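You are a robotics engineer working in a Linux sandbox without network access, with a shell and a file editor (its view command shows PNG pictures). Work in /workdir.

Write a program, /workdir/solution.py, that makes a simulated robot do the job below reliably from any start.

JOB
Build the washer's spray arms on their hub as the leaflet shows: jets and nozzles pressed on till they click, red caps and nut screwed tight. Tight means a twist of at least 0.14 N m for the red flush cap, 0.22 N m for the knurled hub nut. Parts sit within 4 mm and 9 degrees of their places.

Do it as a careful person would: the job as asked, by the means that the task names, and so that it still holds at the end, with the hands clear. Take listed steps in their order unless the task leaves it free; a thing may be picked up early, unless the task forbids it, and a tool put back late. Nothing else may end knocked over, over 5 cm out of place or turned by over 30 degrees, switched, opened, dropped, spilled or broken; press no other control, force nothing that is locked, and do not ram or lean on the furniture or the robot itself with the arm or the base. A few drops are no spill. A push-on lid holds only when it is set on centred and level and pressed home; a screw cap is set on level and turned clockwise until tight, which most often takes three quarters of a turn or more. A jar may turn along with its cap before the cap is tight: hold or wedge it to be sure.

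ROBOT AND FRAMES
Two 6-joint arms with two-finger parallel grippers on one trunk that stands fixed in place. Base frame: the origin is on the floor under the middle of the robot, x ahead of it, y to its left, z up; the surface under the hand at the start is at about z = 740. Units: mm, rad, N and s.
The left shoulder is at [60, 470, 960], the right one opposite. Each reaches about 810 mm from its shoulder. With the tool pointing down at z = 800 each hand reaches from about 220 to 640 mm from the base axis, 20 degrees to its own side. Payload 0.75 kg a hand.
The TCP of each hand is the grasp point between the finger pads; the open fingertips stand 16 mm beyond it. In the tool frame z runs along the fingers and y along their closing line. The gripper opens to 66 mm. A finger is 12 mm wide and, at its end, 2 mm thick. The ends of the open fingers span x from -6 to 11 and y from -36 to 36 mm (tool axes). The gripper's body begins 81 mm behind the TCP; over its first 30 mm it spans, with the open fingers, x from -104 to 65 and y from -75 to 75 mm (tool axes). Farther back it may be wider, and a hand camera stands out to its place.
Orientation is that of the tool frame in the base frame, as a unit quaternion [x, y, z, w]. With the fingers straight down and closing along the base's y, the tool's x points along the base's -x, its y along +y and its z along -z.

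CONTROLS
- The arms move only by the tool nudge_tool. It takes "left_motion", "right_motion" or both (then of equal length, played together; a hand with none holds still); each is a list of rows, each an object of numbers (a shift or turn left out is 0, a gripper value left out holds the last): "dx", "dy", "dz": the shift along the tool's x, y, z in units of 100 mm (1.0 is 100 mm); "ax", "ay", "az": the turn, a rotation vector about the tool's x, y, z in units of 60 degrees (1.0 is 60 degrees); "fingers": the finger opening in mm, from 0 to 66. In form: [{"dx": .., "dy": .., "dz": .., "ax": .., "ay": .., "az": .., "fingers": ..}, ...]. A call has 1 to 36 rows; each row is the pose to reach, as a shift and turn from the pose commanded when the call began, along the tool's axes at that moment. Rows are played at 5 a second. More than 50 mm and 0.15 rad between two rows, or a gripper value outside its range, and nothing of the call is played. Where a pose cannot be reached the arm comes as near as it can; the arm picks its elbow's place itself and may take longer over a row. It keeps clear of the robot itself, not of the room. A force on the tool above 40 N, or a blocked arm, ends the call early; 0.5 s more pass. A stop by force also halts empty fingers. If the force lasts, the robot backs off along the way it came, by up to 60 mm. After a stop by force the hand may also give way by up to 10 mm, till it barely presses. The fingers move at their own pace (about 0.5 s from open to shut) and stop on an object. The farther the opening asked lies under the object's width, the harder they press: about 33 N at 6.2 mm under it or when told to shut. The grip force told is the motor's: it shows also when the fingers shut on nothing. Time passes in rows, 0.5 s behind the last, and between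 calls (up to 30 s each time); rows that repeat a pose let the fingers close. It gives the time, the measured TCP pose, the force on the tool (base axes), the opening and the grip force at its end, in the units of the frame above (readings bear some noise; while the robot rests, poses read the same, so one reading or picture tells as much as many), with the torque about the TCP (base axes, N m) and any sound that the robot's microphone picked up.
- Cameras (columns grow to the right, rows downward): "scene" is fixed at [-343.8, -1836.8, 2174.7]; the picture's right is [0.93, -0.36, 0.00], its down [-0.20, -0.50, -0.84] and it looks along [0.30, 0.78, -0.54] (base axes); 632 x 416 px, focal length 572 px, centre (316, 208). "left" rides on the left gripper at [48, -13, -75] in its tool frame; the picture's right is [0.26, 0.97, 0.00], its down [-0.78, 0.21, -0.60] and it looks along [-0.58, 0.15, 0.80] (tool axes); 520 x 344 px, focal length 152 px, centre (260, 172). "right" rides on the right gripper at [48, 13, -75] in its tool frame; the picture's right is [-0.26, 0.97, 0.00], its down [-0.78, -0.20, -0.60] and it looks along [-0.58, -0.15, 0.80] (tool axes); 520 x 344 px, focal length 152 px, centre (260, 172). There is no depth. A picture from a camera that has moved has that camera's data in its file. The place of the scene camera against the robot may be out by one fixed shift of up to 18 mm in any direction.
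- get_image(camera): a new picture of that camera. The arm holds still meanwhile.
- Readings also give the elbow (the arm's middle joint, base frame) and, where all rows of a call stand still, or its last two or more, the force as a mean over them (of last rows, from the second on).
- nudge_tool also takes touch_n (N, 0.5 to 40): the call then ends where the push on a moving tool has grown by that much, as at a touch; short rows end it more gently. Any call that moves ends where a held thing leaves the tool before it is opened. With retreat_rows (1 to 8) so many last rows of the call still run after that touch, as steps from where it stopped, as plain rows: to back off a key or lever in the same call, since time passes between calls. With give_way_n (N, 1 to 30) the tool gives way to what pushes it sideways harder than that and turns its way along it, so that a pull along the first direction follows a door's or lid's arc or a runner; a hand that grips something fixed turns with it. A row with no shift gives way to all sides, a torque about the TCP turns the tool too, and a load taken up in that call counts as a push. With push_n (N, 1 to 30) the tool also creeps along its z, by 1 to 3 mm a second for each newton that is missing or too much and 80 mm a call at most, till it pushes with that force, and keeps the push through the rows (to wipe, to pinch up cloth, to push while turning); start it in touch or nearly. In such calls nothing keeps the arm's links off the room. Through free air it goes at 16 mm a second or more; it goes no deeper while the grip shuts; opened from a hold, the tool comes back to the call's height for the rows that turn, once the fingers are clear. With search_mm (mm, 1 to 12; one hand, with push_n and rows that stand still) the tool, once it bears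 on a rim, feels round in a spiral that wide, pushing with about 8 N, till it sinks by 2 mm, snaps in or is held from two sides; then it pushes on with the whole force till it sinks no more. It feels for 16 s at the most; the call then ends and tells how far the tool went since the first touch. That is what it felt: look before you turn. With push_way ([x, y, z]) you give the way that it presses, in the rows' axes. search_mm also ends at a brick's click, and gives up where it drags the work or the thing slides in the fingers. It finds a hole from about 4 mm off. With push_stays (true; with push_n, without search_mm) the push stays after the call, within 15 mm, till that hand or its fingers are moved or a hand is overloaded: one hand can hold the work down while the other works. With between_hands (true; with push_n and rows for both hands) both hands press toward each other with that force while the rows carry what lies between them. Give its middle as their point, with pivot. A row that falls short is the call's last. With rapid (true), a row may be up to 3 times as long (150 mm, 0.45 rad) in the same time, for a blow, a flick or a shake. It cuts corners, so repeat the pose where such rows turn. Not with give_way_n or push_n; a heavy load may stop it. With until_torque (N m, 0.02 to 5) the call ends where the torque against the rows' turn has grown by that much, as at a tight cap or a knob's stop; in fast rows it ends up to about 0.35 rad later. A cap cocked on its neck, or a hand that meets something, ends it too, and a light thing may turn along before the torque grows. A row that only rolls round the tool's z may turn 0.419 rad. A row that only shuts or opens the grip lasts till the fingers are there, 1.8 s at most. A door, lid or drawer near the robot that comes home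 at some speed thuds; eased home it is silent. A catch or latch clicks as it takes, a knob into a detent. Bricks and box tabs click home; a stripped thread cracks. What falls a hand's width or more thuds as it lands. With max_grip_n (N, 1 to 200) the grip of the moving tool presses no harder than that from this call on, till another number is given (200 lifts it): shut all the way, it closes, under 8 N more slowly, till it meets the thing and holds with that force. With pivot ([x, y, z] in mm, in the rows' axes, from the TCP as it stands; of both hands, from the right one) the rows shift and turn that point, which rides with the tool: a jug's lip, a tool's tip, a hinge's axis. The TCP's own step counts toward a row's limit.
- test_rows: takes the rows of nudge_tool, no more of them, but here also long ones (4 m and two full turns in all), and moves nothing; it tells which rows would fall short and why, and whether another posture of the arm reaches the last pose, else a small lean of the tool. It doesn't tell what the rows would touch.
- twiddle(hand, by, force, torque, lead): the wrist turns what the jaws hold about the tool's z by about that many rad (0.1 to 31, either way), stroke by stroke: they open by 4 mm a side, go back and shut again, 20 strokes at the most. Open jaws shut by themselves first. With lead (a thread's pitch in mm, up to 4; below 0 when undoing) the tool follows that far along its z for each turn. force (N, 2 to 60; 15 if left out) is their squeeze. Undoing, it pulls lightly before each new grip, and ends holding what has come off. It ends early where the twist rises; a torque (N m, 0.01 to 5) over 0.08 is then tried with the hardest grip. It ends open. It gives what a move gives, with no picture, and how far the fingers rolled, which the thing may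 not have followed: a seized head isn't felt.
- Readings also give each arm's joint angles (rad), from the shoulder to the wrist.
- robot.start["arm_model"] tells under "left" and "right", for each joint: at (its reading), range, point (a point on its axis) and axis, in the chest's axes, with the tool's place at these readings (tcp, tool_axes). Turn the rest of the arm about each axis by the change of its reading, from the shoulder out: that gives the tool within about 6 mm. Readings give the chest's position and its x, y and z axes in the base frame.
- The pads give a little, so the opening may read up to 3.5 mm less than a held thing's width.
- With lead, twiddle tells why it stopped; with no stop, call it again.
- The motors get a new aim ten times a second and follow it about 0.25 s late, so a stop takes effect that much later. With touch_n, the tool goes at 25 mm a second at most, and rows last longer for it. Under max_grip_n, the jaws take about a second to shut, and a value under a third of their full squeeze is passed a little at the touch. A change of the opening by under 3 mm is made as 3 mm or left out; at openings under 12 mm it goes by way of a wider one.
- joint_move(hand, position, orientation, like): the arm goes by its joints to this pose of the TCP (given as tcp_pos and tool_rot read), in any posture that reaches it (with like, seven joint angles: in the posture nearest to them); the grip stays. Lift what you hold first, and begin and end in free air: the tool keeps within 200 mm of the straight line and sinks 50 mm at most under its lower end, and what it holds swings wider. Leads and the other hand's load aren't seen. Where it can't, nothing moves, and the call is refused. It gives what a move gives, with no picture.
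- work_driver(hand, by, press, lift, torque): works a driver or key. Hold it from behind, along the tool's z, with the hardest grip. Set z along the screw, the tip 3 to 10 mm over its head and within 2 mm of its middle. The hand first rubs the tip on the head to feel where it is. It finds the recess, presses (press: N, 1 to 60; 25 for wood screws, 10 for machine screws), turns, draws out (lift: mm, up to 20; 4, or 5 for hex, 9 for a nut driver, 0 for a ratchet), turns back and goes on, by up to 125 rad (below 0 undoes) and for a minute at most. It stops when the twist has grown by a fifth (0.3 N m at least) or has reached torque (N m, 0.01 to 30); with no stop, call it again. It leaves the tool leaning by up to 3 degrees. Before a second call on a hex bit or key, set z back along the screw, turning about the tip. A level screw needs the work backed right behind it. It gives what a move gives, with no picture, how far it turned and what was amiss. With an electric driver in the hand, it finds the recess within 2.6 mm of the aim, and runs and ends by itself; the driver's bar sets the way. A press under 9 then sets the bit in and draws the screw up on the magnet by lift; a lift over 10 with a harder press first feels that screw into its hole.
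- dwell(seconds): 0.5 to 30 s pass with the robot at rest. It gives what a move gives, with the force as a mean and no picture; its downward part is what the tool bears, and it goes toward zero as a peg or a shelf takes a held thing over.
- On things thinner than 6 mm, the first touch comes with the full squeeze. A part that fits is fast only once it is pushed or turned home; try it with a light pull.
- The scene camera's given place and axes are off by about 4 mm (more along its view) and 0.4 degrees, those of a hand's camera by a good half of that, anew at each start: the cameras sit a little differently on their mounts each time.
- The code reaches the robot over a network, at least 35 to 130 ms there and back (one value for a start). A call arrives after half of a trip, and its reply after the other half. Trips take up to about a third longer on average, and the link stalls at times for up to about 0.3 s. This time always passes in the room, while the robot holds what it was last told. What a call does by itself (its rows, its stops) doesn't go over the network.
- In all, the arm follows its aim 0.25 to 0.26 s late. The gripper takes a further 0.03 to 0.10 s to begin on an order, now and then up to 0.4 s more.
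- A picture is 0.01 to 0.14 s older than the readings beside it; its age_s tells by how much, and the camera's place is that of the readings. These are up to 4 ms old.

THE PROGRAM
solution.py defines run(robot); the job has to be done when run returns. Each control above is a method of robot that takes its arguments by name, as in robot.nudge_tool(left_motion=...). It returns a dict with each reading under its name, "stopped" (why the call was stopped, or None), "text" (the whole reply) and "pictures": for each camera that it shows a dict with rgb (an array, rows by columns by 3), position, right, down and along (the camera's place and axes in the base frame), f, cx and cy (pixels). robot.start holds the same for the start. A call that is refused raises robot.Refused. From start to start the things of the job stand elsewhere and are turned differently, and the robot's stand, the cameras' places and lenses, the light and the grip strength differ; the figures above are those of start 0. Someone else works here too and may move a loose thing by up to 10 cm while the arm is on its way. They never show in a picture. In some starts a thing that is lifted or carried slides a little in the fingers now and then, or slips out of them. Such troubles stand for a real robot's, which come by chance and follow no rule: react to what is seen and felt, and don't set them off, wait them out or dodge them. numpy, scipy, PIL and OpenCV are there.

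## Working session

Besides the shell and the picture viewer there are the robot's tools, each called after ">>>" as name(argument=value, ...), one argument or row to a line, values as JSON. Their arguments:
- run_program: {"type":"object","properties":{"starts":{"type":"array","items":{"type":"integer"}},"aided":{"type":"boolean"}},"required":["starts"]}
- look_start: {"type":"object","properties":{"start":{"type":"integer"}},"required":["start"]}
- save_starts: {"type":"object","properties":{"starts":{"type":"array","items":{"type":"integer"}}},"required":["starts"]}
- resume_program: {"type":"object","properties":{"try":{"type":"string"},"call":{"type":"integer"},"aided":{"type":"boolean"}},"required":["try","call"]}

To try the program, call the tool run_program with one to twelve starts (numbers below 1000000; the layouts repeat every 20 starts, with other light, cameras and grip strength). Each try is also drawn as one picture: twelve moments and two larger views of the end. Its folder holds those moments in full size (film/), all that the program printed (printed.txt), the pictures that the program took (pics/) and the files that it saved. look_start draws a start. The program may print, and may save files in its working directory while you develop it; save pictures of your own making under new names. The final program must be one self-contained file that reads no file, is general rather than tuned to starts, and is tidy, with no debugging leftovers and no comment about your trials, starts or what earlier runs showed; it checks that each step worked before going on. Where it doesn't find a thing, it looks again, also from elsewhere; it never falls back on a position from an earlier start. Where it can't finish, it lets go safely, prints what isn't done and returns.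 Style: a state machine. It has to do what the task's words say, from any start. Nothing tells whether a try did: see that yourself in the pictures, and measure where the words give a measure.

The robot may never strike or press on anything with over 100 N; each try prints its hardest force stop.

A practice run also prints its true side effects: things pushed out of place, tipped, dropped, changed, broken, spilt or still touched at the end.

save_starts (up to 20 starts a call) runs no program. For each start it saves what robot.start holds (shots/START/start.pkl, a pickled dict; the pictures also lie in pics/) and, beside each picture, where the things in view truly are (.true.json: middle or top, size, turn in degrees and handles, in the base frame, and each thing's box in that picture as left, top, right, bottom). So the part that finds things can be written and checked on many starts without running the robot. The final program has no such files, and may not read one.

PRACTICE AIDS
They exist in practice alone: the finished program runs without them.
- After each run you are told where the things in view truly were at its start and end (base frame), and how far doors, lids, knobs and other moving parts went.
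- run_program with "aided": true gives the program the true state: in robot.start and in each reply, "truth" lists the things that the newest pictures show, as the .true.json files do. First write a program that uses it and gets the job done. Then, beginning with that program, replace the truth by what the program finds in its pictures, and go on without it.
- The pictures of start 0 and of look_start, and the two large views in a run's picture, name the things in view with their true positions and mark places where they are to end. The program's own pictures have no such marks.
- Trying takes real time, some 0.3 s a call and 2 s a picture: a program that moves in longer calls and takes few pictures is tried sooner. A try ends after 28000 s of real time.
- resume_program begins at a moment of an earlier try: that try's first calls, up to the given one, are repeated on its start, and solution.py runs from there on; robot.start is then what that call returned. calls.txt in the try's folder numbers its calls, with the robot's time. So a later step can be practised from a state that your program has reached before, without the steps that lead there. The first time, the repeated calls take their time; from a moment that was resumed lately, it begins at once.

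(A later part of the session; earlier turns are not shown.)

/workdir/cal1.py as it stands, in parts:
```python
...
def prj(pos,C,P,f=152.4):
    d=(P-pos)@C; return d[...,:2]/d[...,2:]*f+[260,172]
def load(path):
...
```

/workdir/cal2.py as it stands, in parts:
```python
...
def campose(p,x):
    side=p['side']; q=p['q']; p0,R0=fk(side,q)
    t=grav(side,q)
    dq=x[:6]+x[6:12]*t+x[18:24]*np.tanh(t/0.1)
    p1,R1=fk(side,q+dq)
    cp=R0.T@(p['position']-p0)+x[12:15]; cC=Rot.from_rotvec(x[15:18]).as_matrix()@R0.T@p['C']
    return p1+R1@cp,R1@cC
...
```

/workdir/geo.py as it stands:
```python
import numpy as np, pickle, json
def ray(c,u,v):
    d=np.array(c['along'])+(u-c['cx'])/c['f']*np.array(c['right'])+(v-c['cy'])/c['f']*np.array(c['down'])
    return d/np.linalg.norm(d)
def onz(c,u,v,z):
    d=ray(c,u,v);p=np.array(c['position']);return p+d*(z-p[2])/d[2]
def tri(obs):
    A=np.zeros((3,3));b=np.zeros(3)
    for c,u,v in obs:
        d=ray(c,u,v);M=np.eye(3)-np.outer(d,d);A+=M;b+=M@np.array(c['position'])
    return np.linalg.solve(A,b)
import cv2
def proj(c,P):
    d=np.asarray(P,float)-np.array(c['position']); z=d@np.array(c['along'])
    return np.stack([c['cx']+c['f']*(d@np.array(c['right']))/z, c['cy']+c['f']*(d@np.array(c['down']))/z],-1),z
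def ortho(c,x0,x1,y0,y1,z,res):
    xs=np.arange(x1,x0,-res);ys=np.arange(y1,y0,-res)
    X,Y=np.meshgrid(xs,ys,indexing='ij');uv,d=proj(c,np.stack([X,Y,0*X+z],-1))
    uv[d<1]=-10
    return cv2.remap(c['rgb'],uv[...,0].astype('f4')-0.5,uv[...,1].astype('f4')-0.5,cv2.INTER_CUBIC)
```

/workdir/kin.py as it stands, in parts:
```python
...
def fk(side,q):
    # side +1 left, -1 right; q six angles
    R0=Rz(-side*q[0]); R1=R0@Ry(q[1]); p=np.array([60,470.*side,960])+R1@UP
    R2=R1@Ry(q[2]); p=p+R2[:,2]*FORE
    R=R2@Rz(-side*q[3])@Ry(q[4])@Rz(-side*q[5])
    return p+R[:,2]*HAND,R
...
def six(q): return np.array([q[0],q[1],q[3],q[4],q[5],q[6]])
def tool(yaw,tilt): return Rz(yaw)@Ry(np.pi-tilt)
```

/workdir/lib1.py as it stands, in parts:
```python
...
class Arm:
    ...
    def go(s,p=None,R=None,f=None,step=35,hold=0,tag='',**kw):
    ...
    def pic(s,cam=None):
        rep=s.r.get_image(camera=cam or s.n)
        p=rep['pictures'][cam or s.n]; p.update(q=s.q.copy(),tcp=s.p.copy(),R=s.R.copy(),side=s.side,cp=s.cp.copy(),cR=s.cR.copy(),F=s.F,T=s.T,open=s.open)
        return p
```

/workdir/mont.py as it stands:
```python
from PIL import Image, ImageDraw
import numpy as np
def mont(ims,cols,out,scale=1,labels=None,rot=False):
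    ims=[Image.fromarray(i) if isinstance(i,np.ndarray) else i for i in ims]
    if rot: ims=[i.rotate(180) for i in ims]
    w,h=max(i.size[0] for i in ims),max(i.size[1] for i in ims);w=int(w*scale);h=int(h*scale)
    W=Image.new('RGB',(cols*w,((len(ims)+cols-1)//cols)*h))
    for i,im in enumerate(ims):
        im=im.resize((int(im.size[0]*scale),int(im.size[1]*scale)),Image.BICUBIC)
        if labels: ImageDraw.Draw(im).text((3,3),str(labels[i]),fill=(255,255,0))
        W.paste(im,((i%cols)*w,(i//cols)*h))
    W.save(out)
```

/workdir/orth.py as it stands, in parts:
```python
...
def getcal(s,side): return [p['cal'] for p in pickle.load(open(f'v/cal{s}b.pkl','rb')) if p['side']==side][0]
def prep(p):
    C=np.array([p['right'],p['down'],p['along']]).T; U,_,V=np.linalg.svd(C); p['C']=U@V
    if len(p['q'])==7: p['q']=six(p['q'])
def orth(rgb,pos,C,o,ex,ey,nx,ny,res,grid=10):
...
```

View /workdir/v/a.png

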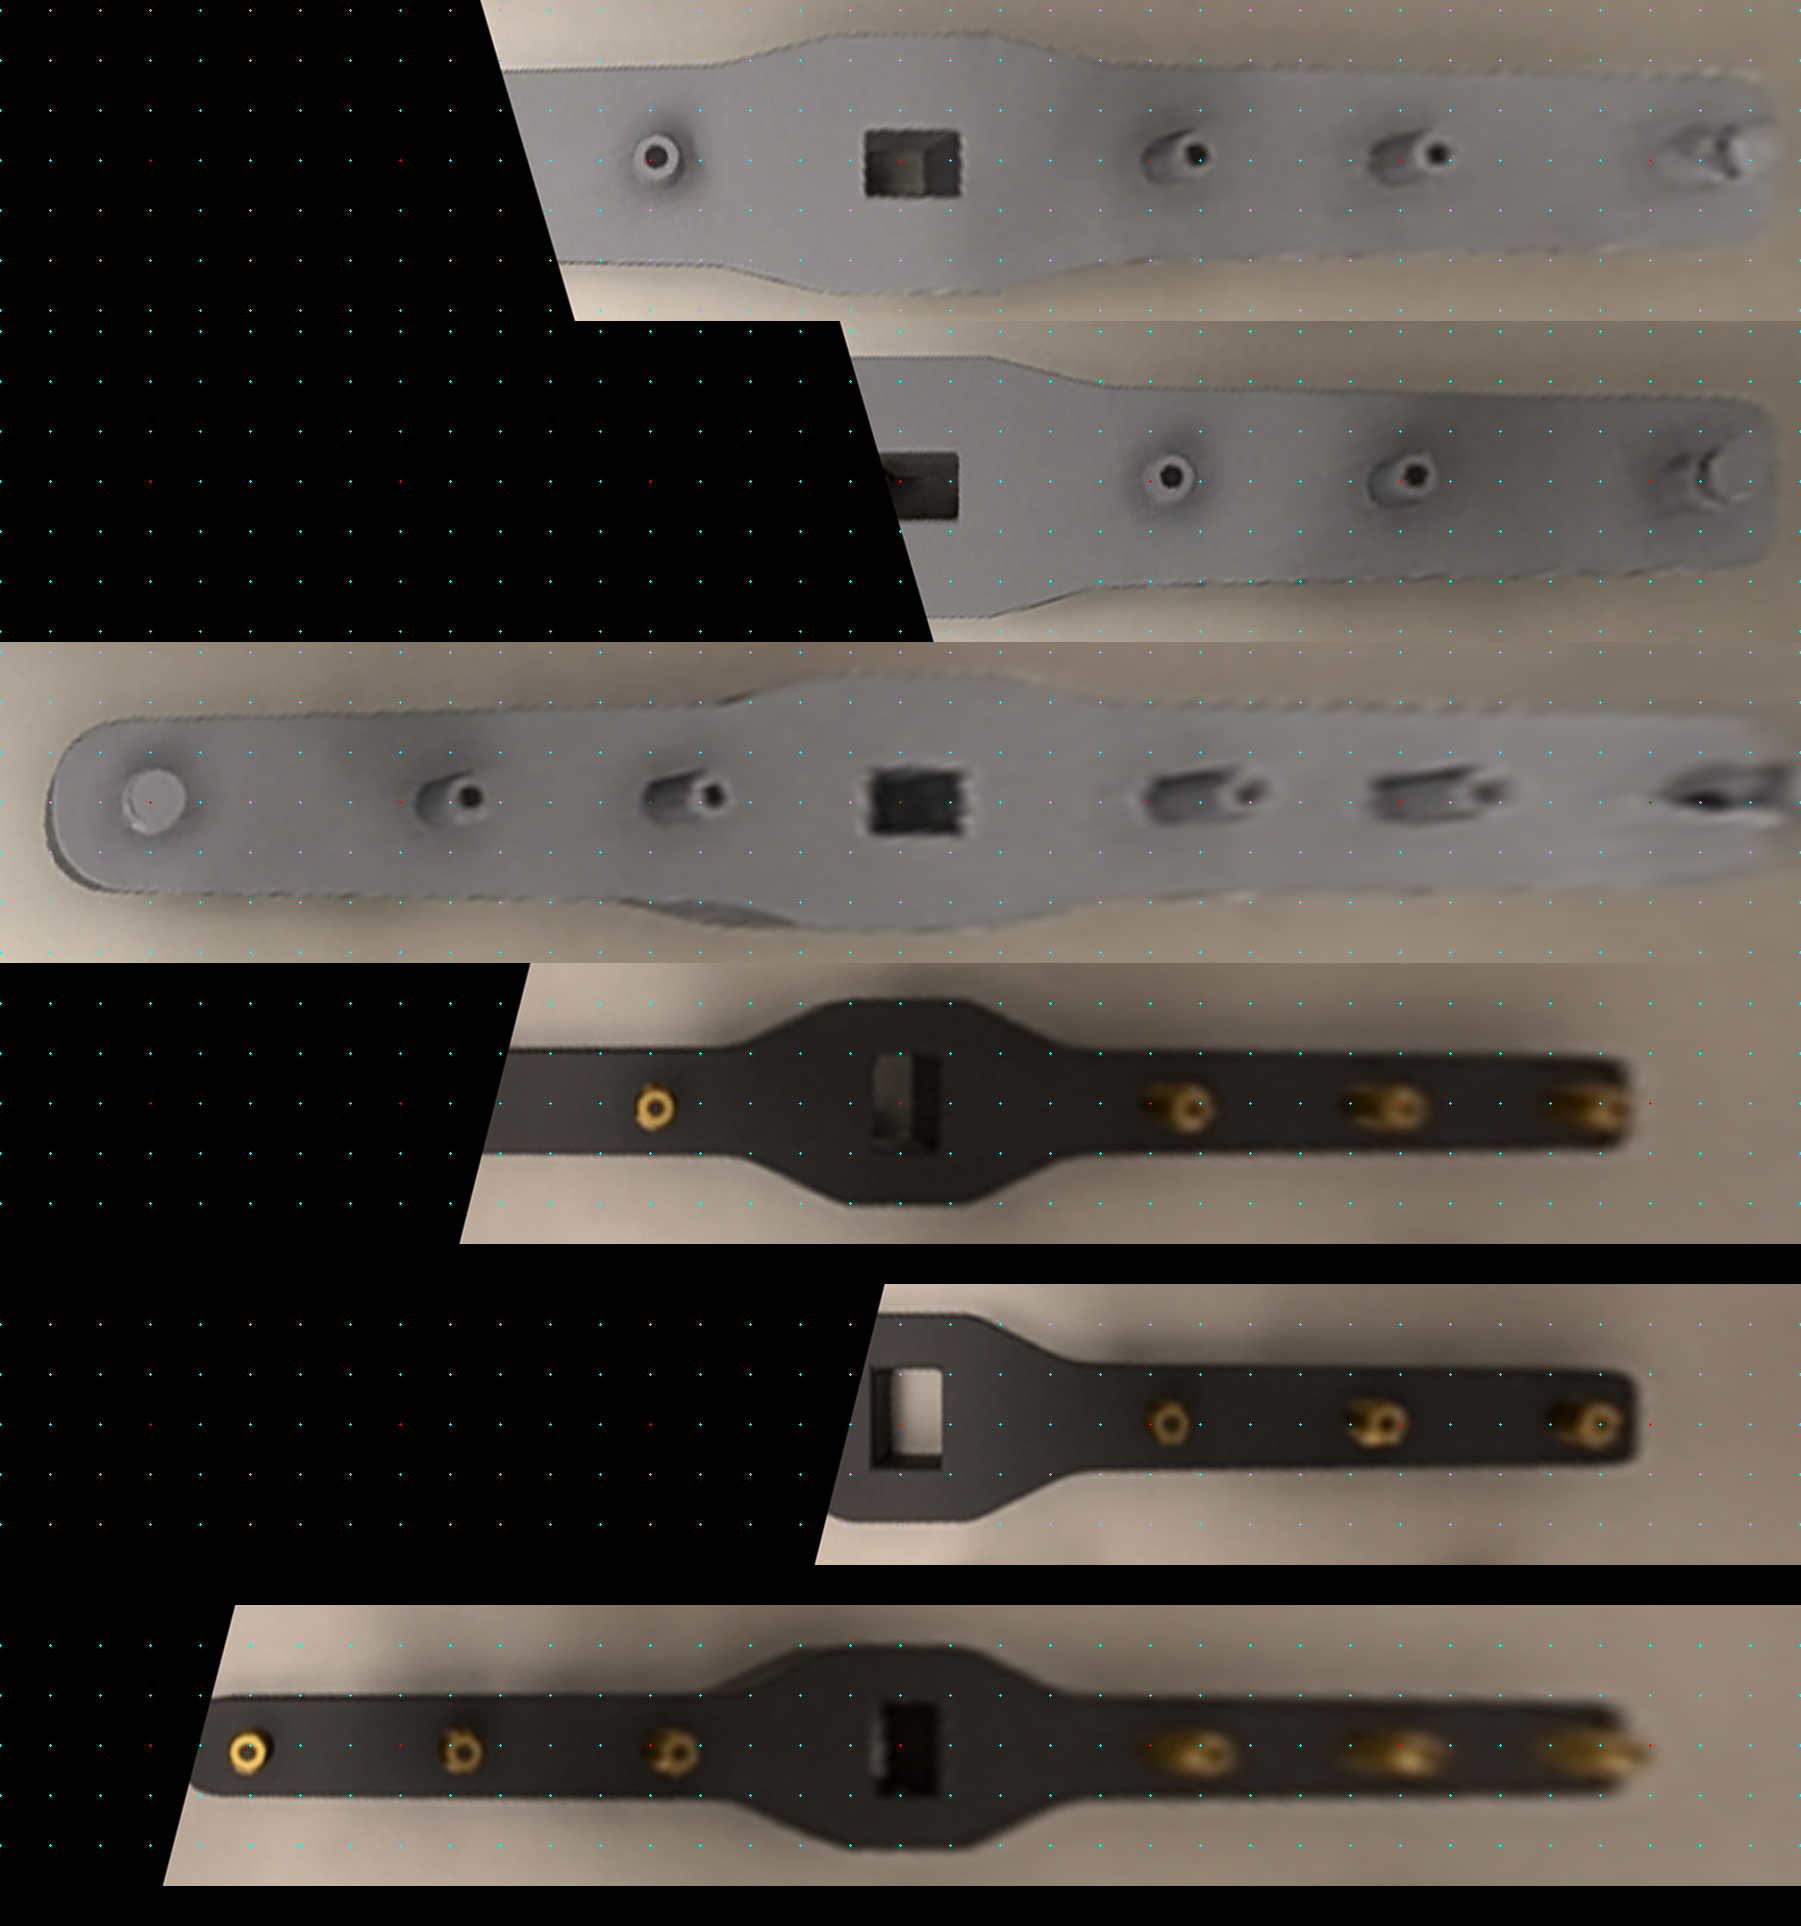

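```bash
cd /workdir; cat > e4.py <<'E'
def run(robot):
    L=Arm(robot,'left'); R=Arm(robot,'right')
    pics={}
    def shot(A,name,p,Rt):
        try:
            A.go([A.cp[0],A.cp[1],max(A.cp[2],930)]); A.go([p[0],p[1],930],Rt); A.go(p,Rt,hold=2); pics[name]=A.pic()
        except AssertionError as e: print(name,e)
    d=np.radians
    R.go([300,-350,1050],tool(0,0))
    shot(L,'h1',[450,150,860],tool(d(-90),d(50)))
    shot(L,'h2',[450,160,810],tool(d(-90),d(45)))
    shot(L,'h3',[410,110,860],tool(d(0),d(40)))
    shot(L,'h4',[410,110,815],tool(d(0),d(40)))
    shot(L,'h5',[430,140,850],tool(d(-45),d(35)))
    shot(L,'jet',[690,466,768],tool(d(0),d(45)))
    shot(L,'cap',[600,432,772],tool(d(0),d(40)))
    shot(L,'ring',[625,213,770],tool(d(0),d(40)))
    shot(L,'arm1',[520,345,800],tool(d(-70),d(40)))
    shot(L,'arm2',[620,345,800],tool(d(-70),d(40)))
    L.go([L.cp[0],L.cp[1],930]); L.go([350,420,1050],tool(0,0))
    shot(R,'noz',[545,-228,770],tool(d(40),d(42)))
    shot(R,'nut',[410,-72,775],tool(d(60),d(42)))
    shot(R,'spa',[437,-246,790],tool(d(70),d(42)))
    shot(R,'rin',[500,-185,790],tool(d(80),d(42)))
    R.go([R.cp[0],R.cp[1],930])
    for A in (L,R):
        A.go([400,A.side*300,1000],tool(0,d(0)))
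        for f in (66,50,35,20,0):
            A.go(f=f,hold=4); pics['f%d_%d'%(A.side,f)]=A.pic()
    pickle.dump(pics,open('pics.pkl','wb'))
E
cat kin.py lib1.py e4.py > solution.py
```

```text
(no output)
```

>>> run_program(
  starts=[0],
)

```text
start 0: the program ran to its end; ended at 102 s after 82 calls; force stops 0; side effects: none; picture: runs/007_start0/film.png
truly, at the start (base frame, mm): grey wash arm middle [501.0, 338.0, 756.0], turned 1.0 degrees; black rinse arm middle [430.0, -178.0, 752.0], turned 0.0 degrees; green spacer middle [437.0, -243.0, 753.0], turned -52.0 degrees; white thrust ring middle [555.0, 261.0, 744.0], turned 20.0 degrees; white thrust ring middle [629.0, 213.0, 744.0], turned 131.0 degrees; blue jet middle [385.0, 593.0, 749.0], turned 18.0 degrees; blue jet middle [502.0, 415.0, 749.0], turned 17.0 degrees; blue jet middle [695.0, 466.0, 749.0], turned -66.0 degrees; blue jet middle [390.0, 462.0, 749.0], turned -26.0 degrees; red flush cap middle [331.0, 469.0, 748.0], turned -65.0 degrees; red flush cap middle [604.0, 432.0, 748.0], turned -29.0 degrees; yellow nozzle middle [425.0, -129.0, 748.0], turned 18.0 degrees; yellow nozzle middle [321.0, -24.0, 748.0], turned 177.0 degrees; yellow nozzle middle [548.0, -225.0, 748.0], turned -10.0 degrees; yellow nozzle middle [323.0, 143.0, 748.0], turned 46.0 degrees; yellow nozzle middle [372.0, 148.0, 748.0], turned -154.0 degrees
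truly, at the end (base frame, mm): grey wash arm middle [501.0, 338.0, 756.0], turned 1.0 degrees; black rinse arm middle [430.0, -178.0, 752.0], turned 0.0 degrees; green spacer middle [437.0, -243.0, 753.0], turned -52.0 degrees; white thrust ring middle [555.0, 261.0, 744.0], turned 20.0 degrees; white thrust ring middle [629.0, 213.0, 744.0], turned 131.0 degrees; blue jet middle [385.0, 593.0, 749.0], turned 18.0 degrees; blue jet middle [502.0, 415.0, 749.0], turned 17.0 degrees; blue jet middle [390.0, 462.0, 749.0], turned -26.0 degrees; red flush cap middle [331.0, 469.0, 748.0], turned -65.0 degrees; yellow nozzle middle [425.0, -129.0, 748.0], turned 18.0 degrees; yellow nozzle middle [548.0, -225.0, 748.0], turned -10.0 degrees; yellow nozzle middle [323.0, 143.0, 748.0], turned 46.0 degrees; yellow nozzle middle [372.0, 148.0, 748.0], turned -154.0 degrees; knurled hub nut middle [412.0, -69.0, 748.0], turned 130.0 degrees; blue stacking post middle [470.0, -520.0, 775.0], turned -90.0 degrees; red clip middle [400.0, -515.0, 752.0], turned -90.0 degrees
```

```bash
cd /workdir; python3 - <<'E'
from orth import *
P=pickle.load(open('runs/007_start0/pics.pkl','rb')); cal={1:getcal(0,1),-1:getcal(0,-1)}
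for k,p in P.items():
    prep(p); p['pose']=campose(p,cal[p['side']])
ims=[]
def side(k,o,nx,ny,res):
    p=P[k]; d=np.array(o)-p['pose'][0]; d[2]=0; d/=np.linalg.norm(d)
    return orth(p['rgb'],*p['pose'],o,[d[1],-d[0],0],[0,0,1],nx,ny,res)
for k in ('h1','h2','h3','h4'):
    if k in P: ims.append(side(k,[455,110,810],42,72,0.18))
mont(ims,4,'v/a.png')
ims=[]
for k,o in (('jet',[695,466,750]),('cap',[604,432,750]),('ring',[629,213,750]),('noz',[548,-225,750]),('nut',[412,-69,750]),('spa',[437,-243,750]),('arm1',[551,339,770]),('arm2',[653,341,770]),('rin',[521,-178,760])):
    if k in P: ims.append(side(k,o,25,25,0.13))
mont(ims,5,'v/b.png')
E
```

```text
(no output)
```

View /workdir/v/a.png

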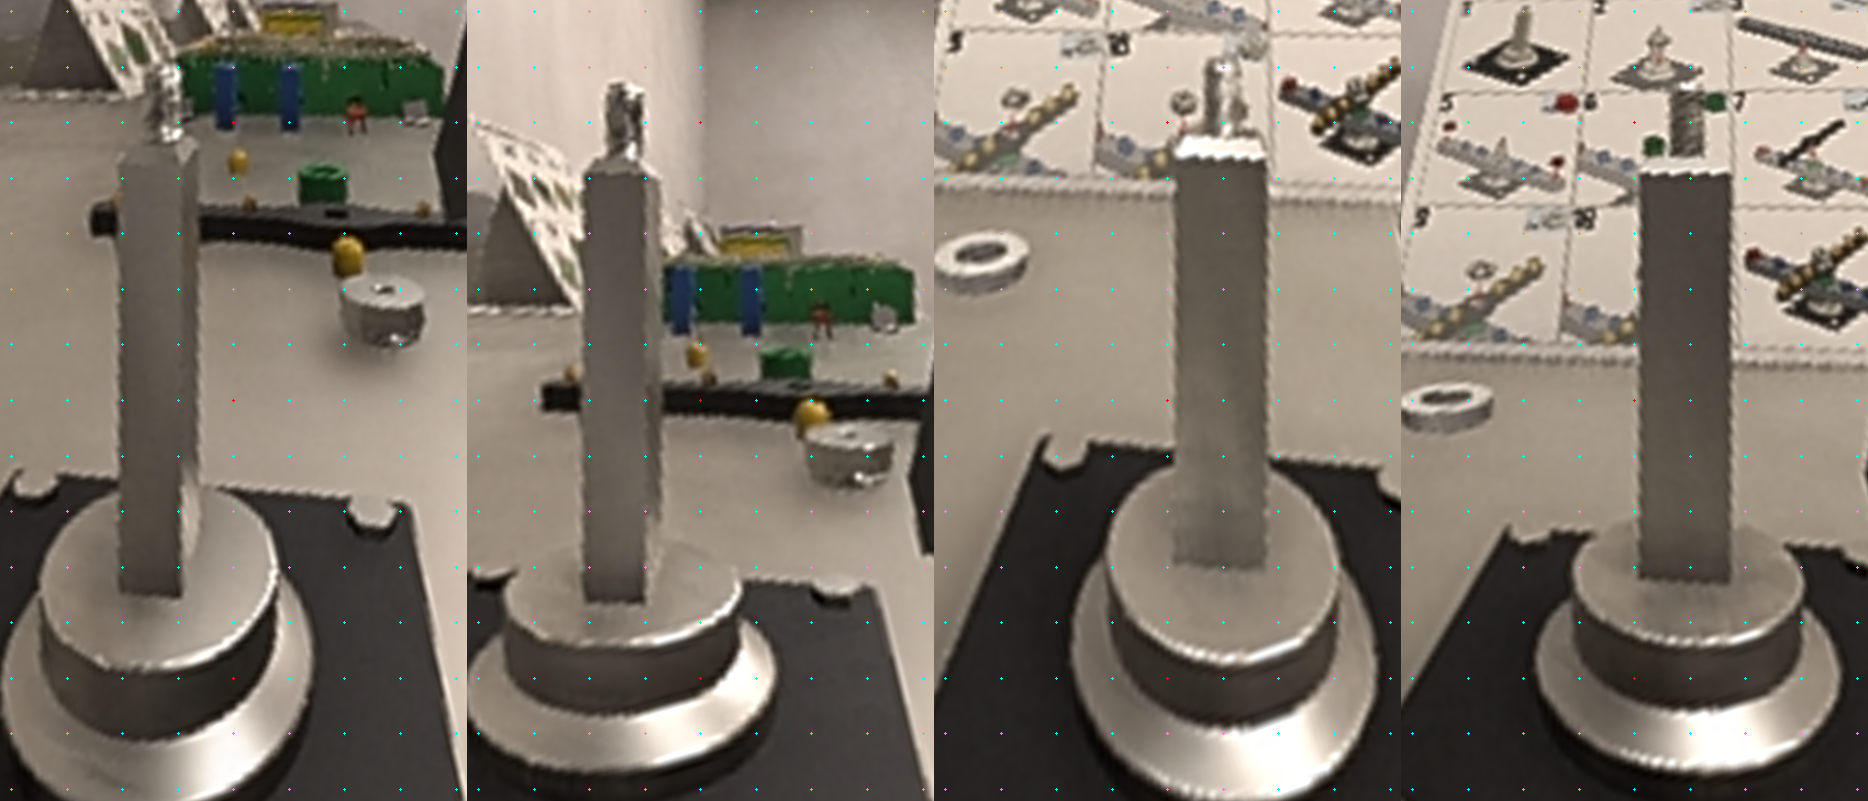

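View /workdir/v/b.png

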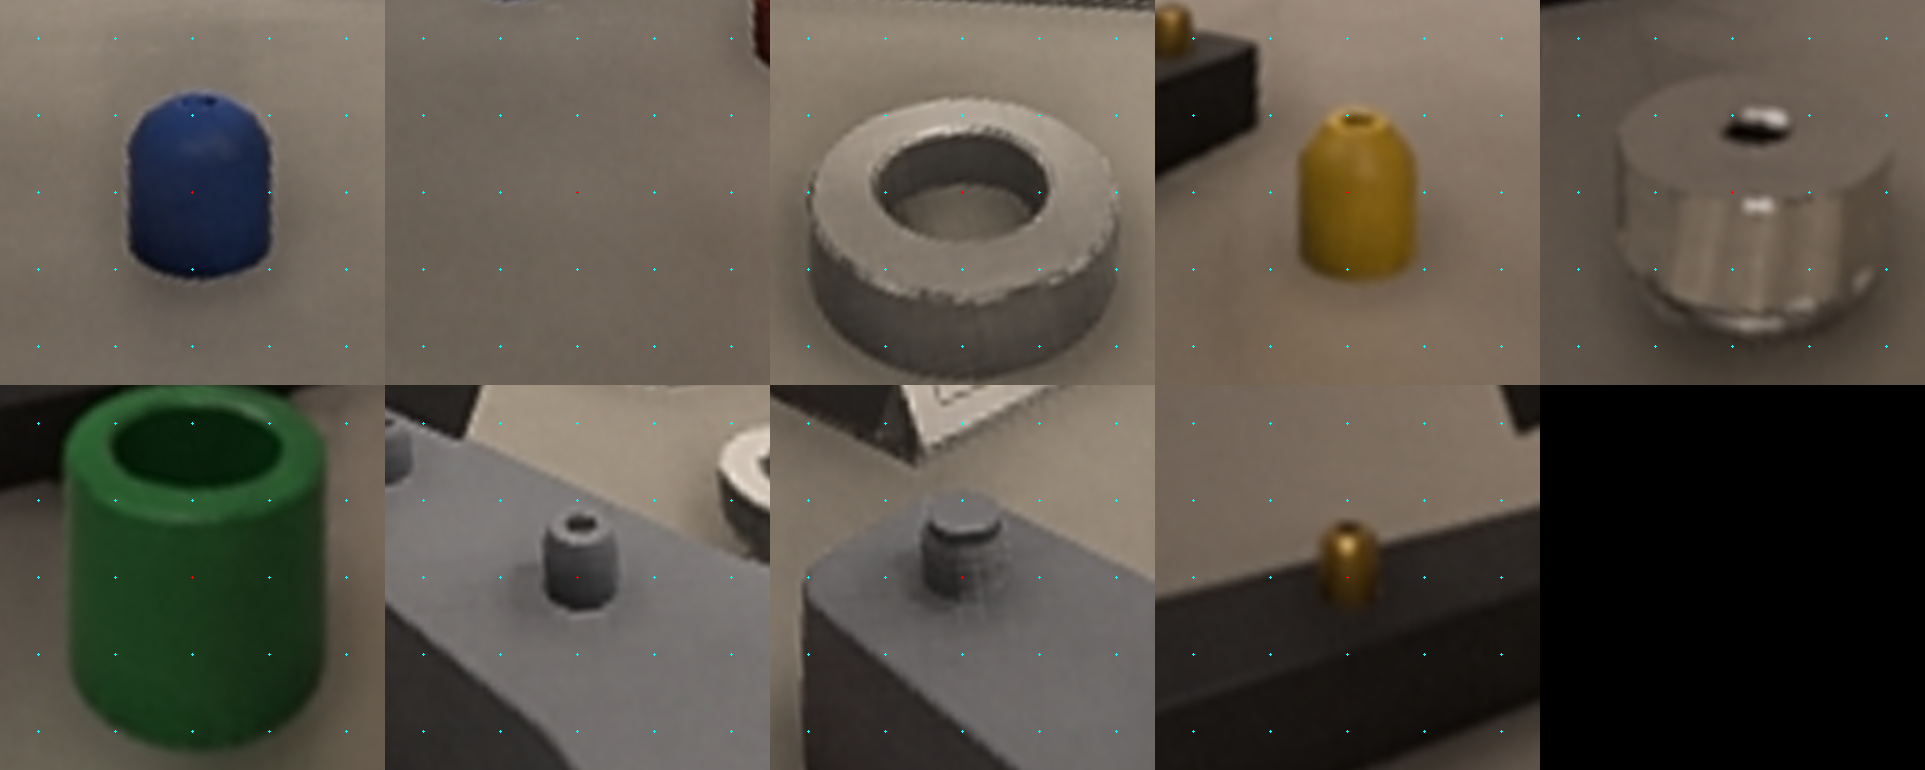

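```bash
cd /workdir; python3 - <<'E'
from orth import *
P=pickle.load(open('runs/007_start0/pics.pkl','rb'))
ks=['f1_66','f1_35','f1_20','f1_0','f-1_66','f-1_20']
ims=[(255*(P[k]['rgb']/255.)**0.6).astype('u1') for k in ks]
print([P[k]['open'] for k in ks])
mont(ims,3,'v/a.png',1.25,ks)
E
```

```text
[66.0, 35.0, 20.0, 0.0, 66.0, 20.0]
```

View /workdir/v/a.png

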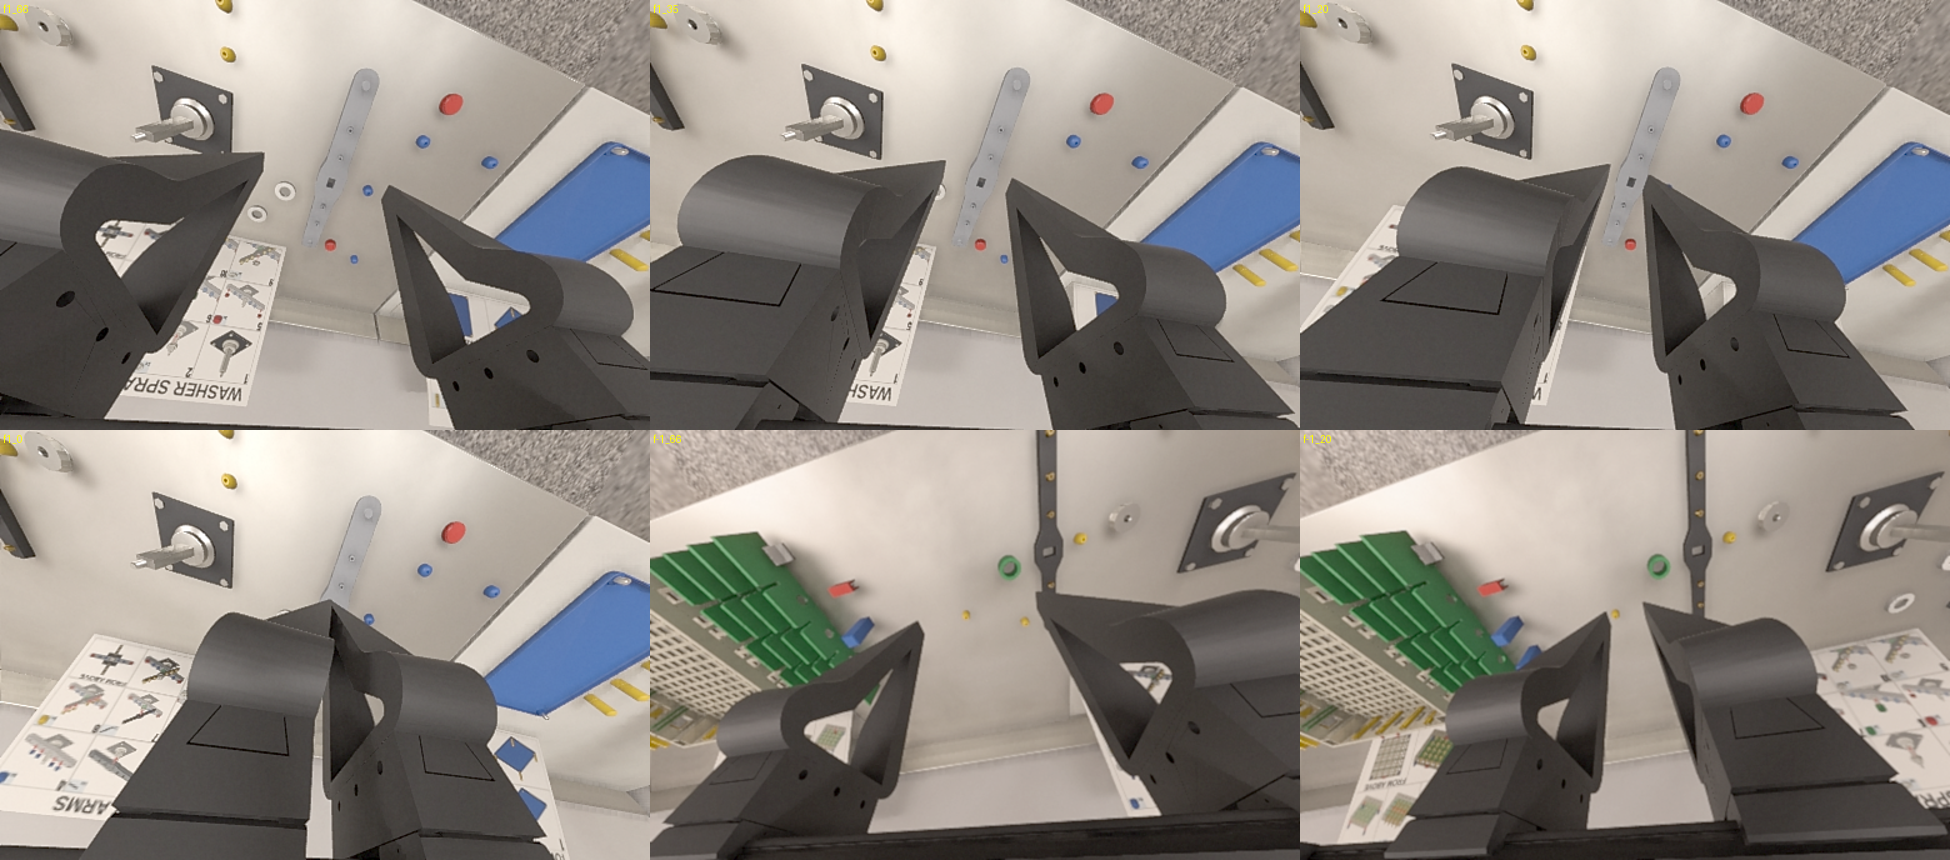

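```bash
cd /workdir; python3 - <<'E'
from orth import *
from geo import tri
P=pickle.load(open('runs/007_start0/pics.pkl','rb'))
# given camera mount over starts
for s in range(0,20,4):
    d=pickle.load(open(f'shots/{s}/start.pkl','rb'))
    o=[]
    for n,sd in(('left',1),('right',-1)):
        p,R=fk(sd,six(d['arm_model'][n]['at'])); c=d['pictures'][n]
        o+= [R.T@(c['position']-p), np.round(R.T@c['along'],3)*100,np.round(R.T@c['right'],3)*100]
    print(*o)
def cam(k,sgn):
    p=P[k]; t,R=fk(p['side'],p['q']); x=getcal(0,p['side'])
    c={n:R.T@p[n] for n in('right','down','along')}; c.update(f=152.4,cx=260,cy=172)
    c['position']=R.T@(p['position']-t)+x[12:15]-[0,sgn*p['open']/2,0]; return c
def T(name,sgn,*obs): print(name,tri([(cam(k,sgn),u/1.25,v/1.25) for k,u,v in obs]))
T('tipA',-1,('f1_66',263,152),('f1_35',295,160),('f1_20',310,164),('f1_0',331,170))
T('tipB',-1,('f1_66',263,170),('f1_35',294,178))
T('tipA',1,('f1_66',388,185),('f1_35',363,179),('f1_20',349,175),('f1_0',331,170))
T('tipB',1,('f1_66',382,200),('f1_35',357,194),('f1_20',343,190))
T('heel',1,('f1_66',416,372),('f1_35',377,367),('f1_20',357,368),('f1_0',327,365))
T('heel',-1,('f1_66',165,340),('f1_35',222,350),('f1_20',247,352))
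T('knuckle outer',1,('f1_66',633,335),('f1_35',574,322),('f1_20',541,318),('f1_0',493,310))
T('knuckle top',1,('f1_66',590,270),('f1_35',535,257),('f1_20',507,252),('f1_0',470,241))
T('knuckle top',-1,('f1_35',105,155),('f1_20',160,167),('f1_0',237,184))
T('knuckle outer',-1,('f1_35',28,225),('f1_20',97,245),('f1_0',187,265))
T('knuckle in',1,('f1_66',510,250),('f1_35',470,240),('f1_20',445,235),('f1_0',410,225))
T('carr',1,('f1_20',607,410),('f1_0',545,400))
E
```

```text
[ 48.56 -12.54 -74.67] [-57.8  15.4  80.2] [25.7 96.6  0. ] [ 47.91  11.62 -74.65] [-57.7 -15.3  80.2] [-25.6  96.7  -0. ]
[ 47.43 -12.03 -74.51] [-57.8  15.3  80.2] [25.6 96.7  0.1] [ 48.75  13.01 -74.77] [-57.8 -15.4  80.1] [-25.7  96.6   0. ]
[ 48.14 -12.2  -74.58] [-57.9  15.3  80.1] [25.6 96.7 -0. ] [ 48.23  11.73 -74.86] [-57.9 -15.3  80.1] [-25.8  96.6  -0.2]
[ 48.57 -12.2  -74.49] [-57.7  15.4  80.2] [25.7 96.6 -0.1] [ 48.13  11.35 -74.53] [-57.7 -15.3  80.2] [-25.7  96.6  -0.1]
[ 48.33 -11.63 -74.43] [-57.7  15.3  80.2] [25.7 96.6  0. ] [ 48.61  11.68 -74.72] [-57.8 -15.3  80.2] [-25.7  96.6  -0. ]
tipA [ 9.21  1.24 11.49]
tipB [ 0.01  1.98 11.68]
tipA [ 5.74  2.67 18.53]
tipB [-2.5   1.98 15.57]
heel [-29.93   9.74 -55.04]
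heel [-24.2   -6.03 -55.21]
knuckle outer [ 21.52  23.51 -60.44]
knuckle top [ 25.8   23.36 -48.86]
knuckle top [ 28.63 -20.36 -50.62]
knuckle outer [ 22.73 -22.34 -60.41]
knuckle in [ 19.48  18.55 -38.32]
carr [ 20.8   22.68 -71.05]
```

```bash
cd /workdir; cat > vis0.py <<'E'
from cal2 import *
from mont import mont
def lathe(profile,n=48):
    a=np.arange(n)*2*np.pi/n
    return np.concatenate([np.c_[r*np.cos(a),r*np.sin(a),np.full(n,z)] for r,z in profile])
def box(a,b,z0,z1): return np.array([(x,y,z) for x in(-a,a) for y in(-b,b) for z in(z0,z1)],float)
def hull_samples(pos,C,X,gap=2.0):
    d=(X-pos)@C
    if d[:,2].min()<15: return None
    uv=prj(pos,C,X); i=cv2.convexHull(uv.astype('f4'),clockwise=False,returnPoints=False)[:,0]; j=np.roll(i,-1)
    e=uv[j]-uv[i]; L=np.linalg.norm(e,axis=1); s=np.r_[0,np.cumsum(L)]
    t=np.arange(gap/2,s[-1],gap); k=np.searchsorted(s,t,side='right')-1; f=(t-s[k])/L[k]
    n=np.c_[e[k,1],-e[k,0]]/L[k,None]
    u=uv[i[k]]+f[:,None]*e[k]
    n*=np.sign(((u-u.mean(0))*n).sum())
    keep=(L[k]<6)|((f*L[k]>2)&((1-f)*L[k]>2))
    return u[keep],n[keep],i[k][keep],j[k][keep]
def find(img,u,n,reach):
    ts=np.arange(-reach-1.5,reach+1.6,0.5); tg=np.c_[-n[:,1],n[:,0]]
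    pr=0
    for s in(-1,0,1):
        p=(u+s*tg)[:,None]+ts[None,:,None]*n[:,None]-0.5
        pr=pr+cv2.remap(img,p[...,0].astype('f4'),p[...,1].astype('f4'),cv2.INTER_LINEAR,borderMode=cv2.BORDER_REPLICATE)/3
    g=pr[:,:-4]-pr[:,4:]; t=ts[2:-2]
    k=np.argmax(g[:,1:-1]*np.exp(-0.5*(t[1:-1]/reach)**2),1)+1; r=np.arange(len(u))
    for _ in range(2):
        k=np.clip(k+(g[r,k+1]>g[r,k])-(g[r,k-1]>g[r,k]).astype(int),1,len(t)-2)
    a,b,c=g[r,k-1],g[r,k],g[r,k+1]
    ok=(b>=a)&(b>=c)
    off=t[k]+0.25*(a-c)/np.minimum(a-2*b+c,-1e-6)
    return off,np.where(ok,b,0)
def feats(rgb):
    f=cv2.GaussianBlur(rgb.astype('f4'),(0,0),0.6); t=np.median(f[:110].reshape(-1,3),0); f=f/t
    return f
W={'dark':(-1/3,-1/3,-1/3),'blue jet':(-1,0,1),'red flush cap':(1,-1,0),'yellow nozzle':(.6,.4,-1),'green spacer':(-.7,1,-.3)}
def fingermask(rgb):
    f=feats(rgb).mean(2); m=(f<0.42).astype('u1'); m=cv2.morphologyEx(m,cv2.MORPH_OPEN,np.ones((3,3)))
    return m
E
cat > fing.py <<'E'
from vis0 import *
# fit finger silhouette lines over many cameras
pics=[]
for s in range(20):
    d=pickle.load(open(f'shots/{s}/start.pkl','rb'))
    for n,sd in(('left',1),('right',-1)):
        pics.append(dict(rgb=d['pictures'][n]['rgb'],side=sd,open=66,cam=(s,sd)))
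P=pickle.load(open('runs/007_start0/pics.pkl','rb'))
for k,p in P.items():
    if k[0]=='f' and 30<p['open']<60: pics.append(dict(rgb=p['rgb'],side=p['side'],open=p['open'],cam=(0,p['side'])))
def mount(side):
    al=np.array([-.578,.1535*side,.8015]); ri=np.array([.257*side,.9665,0]); ri/=np.linalg.norm(ri); al-=ri*(al@ri); al/=np.linalg.norm(al)
    return np.array([48.2,-12.1*side,-74.6]),np.array([ri,np.cross(al,ri),al]).T
# lines: outer (A'->K), tip (A->B), inner (B->H)
g0=np.array([6,2,16, 14,13,-20, 6,0,16, -6,0,16, -20,0,-40.])
def lines(g):
    g=g.reshape(-1,3); return [(g[0],g[1],0.1,0.8),(g[2],g[3],0.25,0.75),(g[3],g[4],0.05,0.8)]
cams=sorted({p['cam'] for p in pics})
def samples(p,g,m):
    pos,C=mount(p['side']); out=[]
    for sg in(-1,1):
        tr=lambda v: np.array([v[0],sg*(v[1]+p['open']/2),v[2]])
        cen=prj(pos+m,C,tr([0,3,-5]))
        for li,(a,b,f0,f1) in enumerate(lines(g)):
            ua,ub=prj(pos+m,C,tr(a)),prj(pos+m,C,tr(b)); e=(ub-ua)/np.linalg.norm(ub-ua); n=np.array([e[1],-e[0]]); n*=np.sign(n@(ua-cen))
            out.append((ua,ub,n,f0,f1))
    return out
g=g0.copy(); M={c:np.zeros(3) for c in cams}
for p in pics: p['img']=-feats(p['rgb']).mean(2)
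for it,reach in enumerate((10,7,5,3,2,2)):
    for p in pics:
        p['e']=[]
        for ua,ub,n,f0,f1 in samples(p,g,M[p['cam']]):
            f=np.linspace(f0,f1,max(3,int(np.linalg.norm(ub-ua)*(f1-f0)/4))); u=ua+f[:,None]*(ub-ua); nn=np.tile(n,(len(f),1))
            off,st=find(p['img'],u,nn,reach); p['e'].append((u+off[:,None]*nn)[st>0.15])
    def pres(p,g,m): return np.concatenate([(e-ua)@n for (ua,ub,n,_,_),e in zip(samples(p,g,m),p['e'])])
    free=[0,1,3,4,6,9,12,13]
    def unpack(x):
        gg=g0.copy(); gg[free]=x[:len(free)]; return gg,dict(zip(cams,x[len(free):].reshape(-1,3)))
    def res(x):
        gg,MM=unpack(x); return np.concatenate([pres(p,gg,MM[p['cam']]) for p in pics]+[x[len(free):]/2*0.5,(gg-g0)*0.05])
    from scipy.sparse import lil_matrix
    x0=np.r_[g[free],np.concatenate([M[c] for c in cams])]; S=lil_matrix((len(res(x0)),len(x0))); S[:,:len(free)]=1; i=0
    for p in pics:
        n=sum(map(len,p['e'])); j=len(free)+3*cams.index(p['cam']); S[i:i+n,j:j+3]=1; i+=n
    for j in range(3*len(cams)): S[i+j,len(free)+j]=1
    r=least_squares(res,x0,jac_sparsity=S,loss='soft_l1',f_scale=0.5,max_nfev=15); g,M=unpack(r.x)
    print(reach,np.median(abs(r.fun)),g)
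A=np.array([M[c] for c in cams]); print(A.mean(0),A.std(0),abs(A).max(0)); print(M[(0,1)],M[(0,-1)],M[(9,1)],M[(9,-1)],M[(15,1)],M[(15,-1)])
pickle.dump(M,open('v/mounts.pkl','wb'))
ims=[]
for p in pics[:4]+pics[-4:]:
    im=cv2.resize(p['rgb'],None,fx=3,fy=3,interpolation=cv2.INTER_CUBIC)
    for ua,ub,n,_,_ in samples(p,g,M[p['cam']]): cv2.line(im,tuple((ua*3).astype(int)),tuple((ub*3).astype(int)),(255,0,0),1)
    ims.append(im[300:700,480:1080])
mont(ims,4,'v/a.png',0.8)
E
time python3 fing.py
```

```text
10 0.13745931963451977 [  8.11   3.62  16.    15.99  17.2  -20.     6.     0.    16.    -1.3    0.    16.   -21.5    5.49 -40.  ]
7 0.1021661207746021 [  8.35   3.42  16.    15.93  17.97 -20.     6.     0.    16.    -0.91   0.    16.   -21.34   5.75 -40.  ]
5 0.09331732577964688 [  8.44   3.07  16.    15.94  18.03 -20.     6.     0.    16.    -0.9    0.    16.   -21.31   5.73 -40.  ]
3 0.08972001696465812 [  8.57   2.55  16.    15.94  18.1  -20.     6.     0.    16.    -0.89   0.    16.   -21.21   5.67 -40.  ]
2 0.08764947252071667 [  8.6    2.45  16.    15.94  18.14 -20.     6.     0.    16.    -0.88   0.    16.   -21.18   5.65 -40.  ]
2 0.08770494103836997 [  8.61   2.44  16.    15.94  18.15 -20.     6.     0.    16.    -0.88   0.    16.   -21.17   5.64 -40.  ]
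[0.18 0.03 0.09] [2.27 1.42 2.16] [5.7  4.71 4.99]
[-1.48 -0.44 -1.66] [ 4.35  0.28 -4.46] [1.52 0.82 1.92] [-1.86 -0.82  0.05] [2.82 0.56 3.27] [-0.88  2.1  -0.34]
real	0m12.154s
user	0m8.619s
sys	0m0.415s
```

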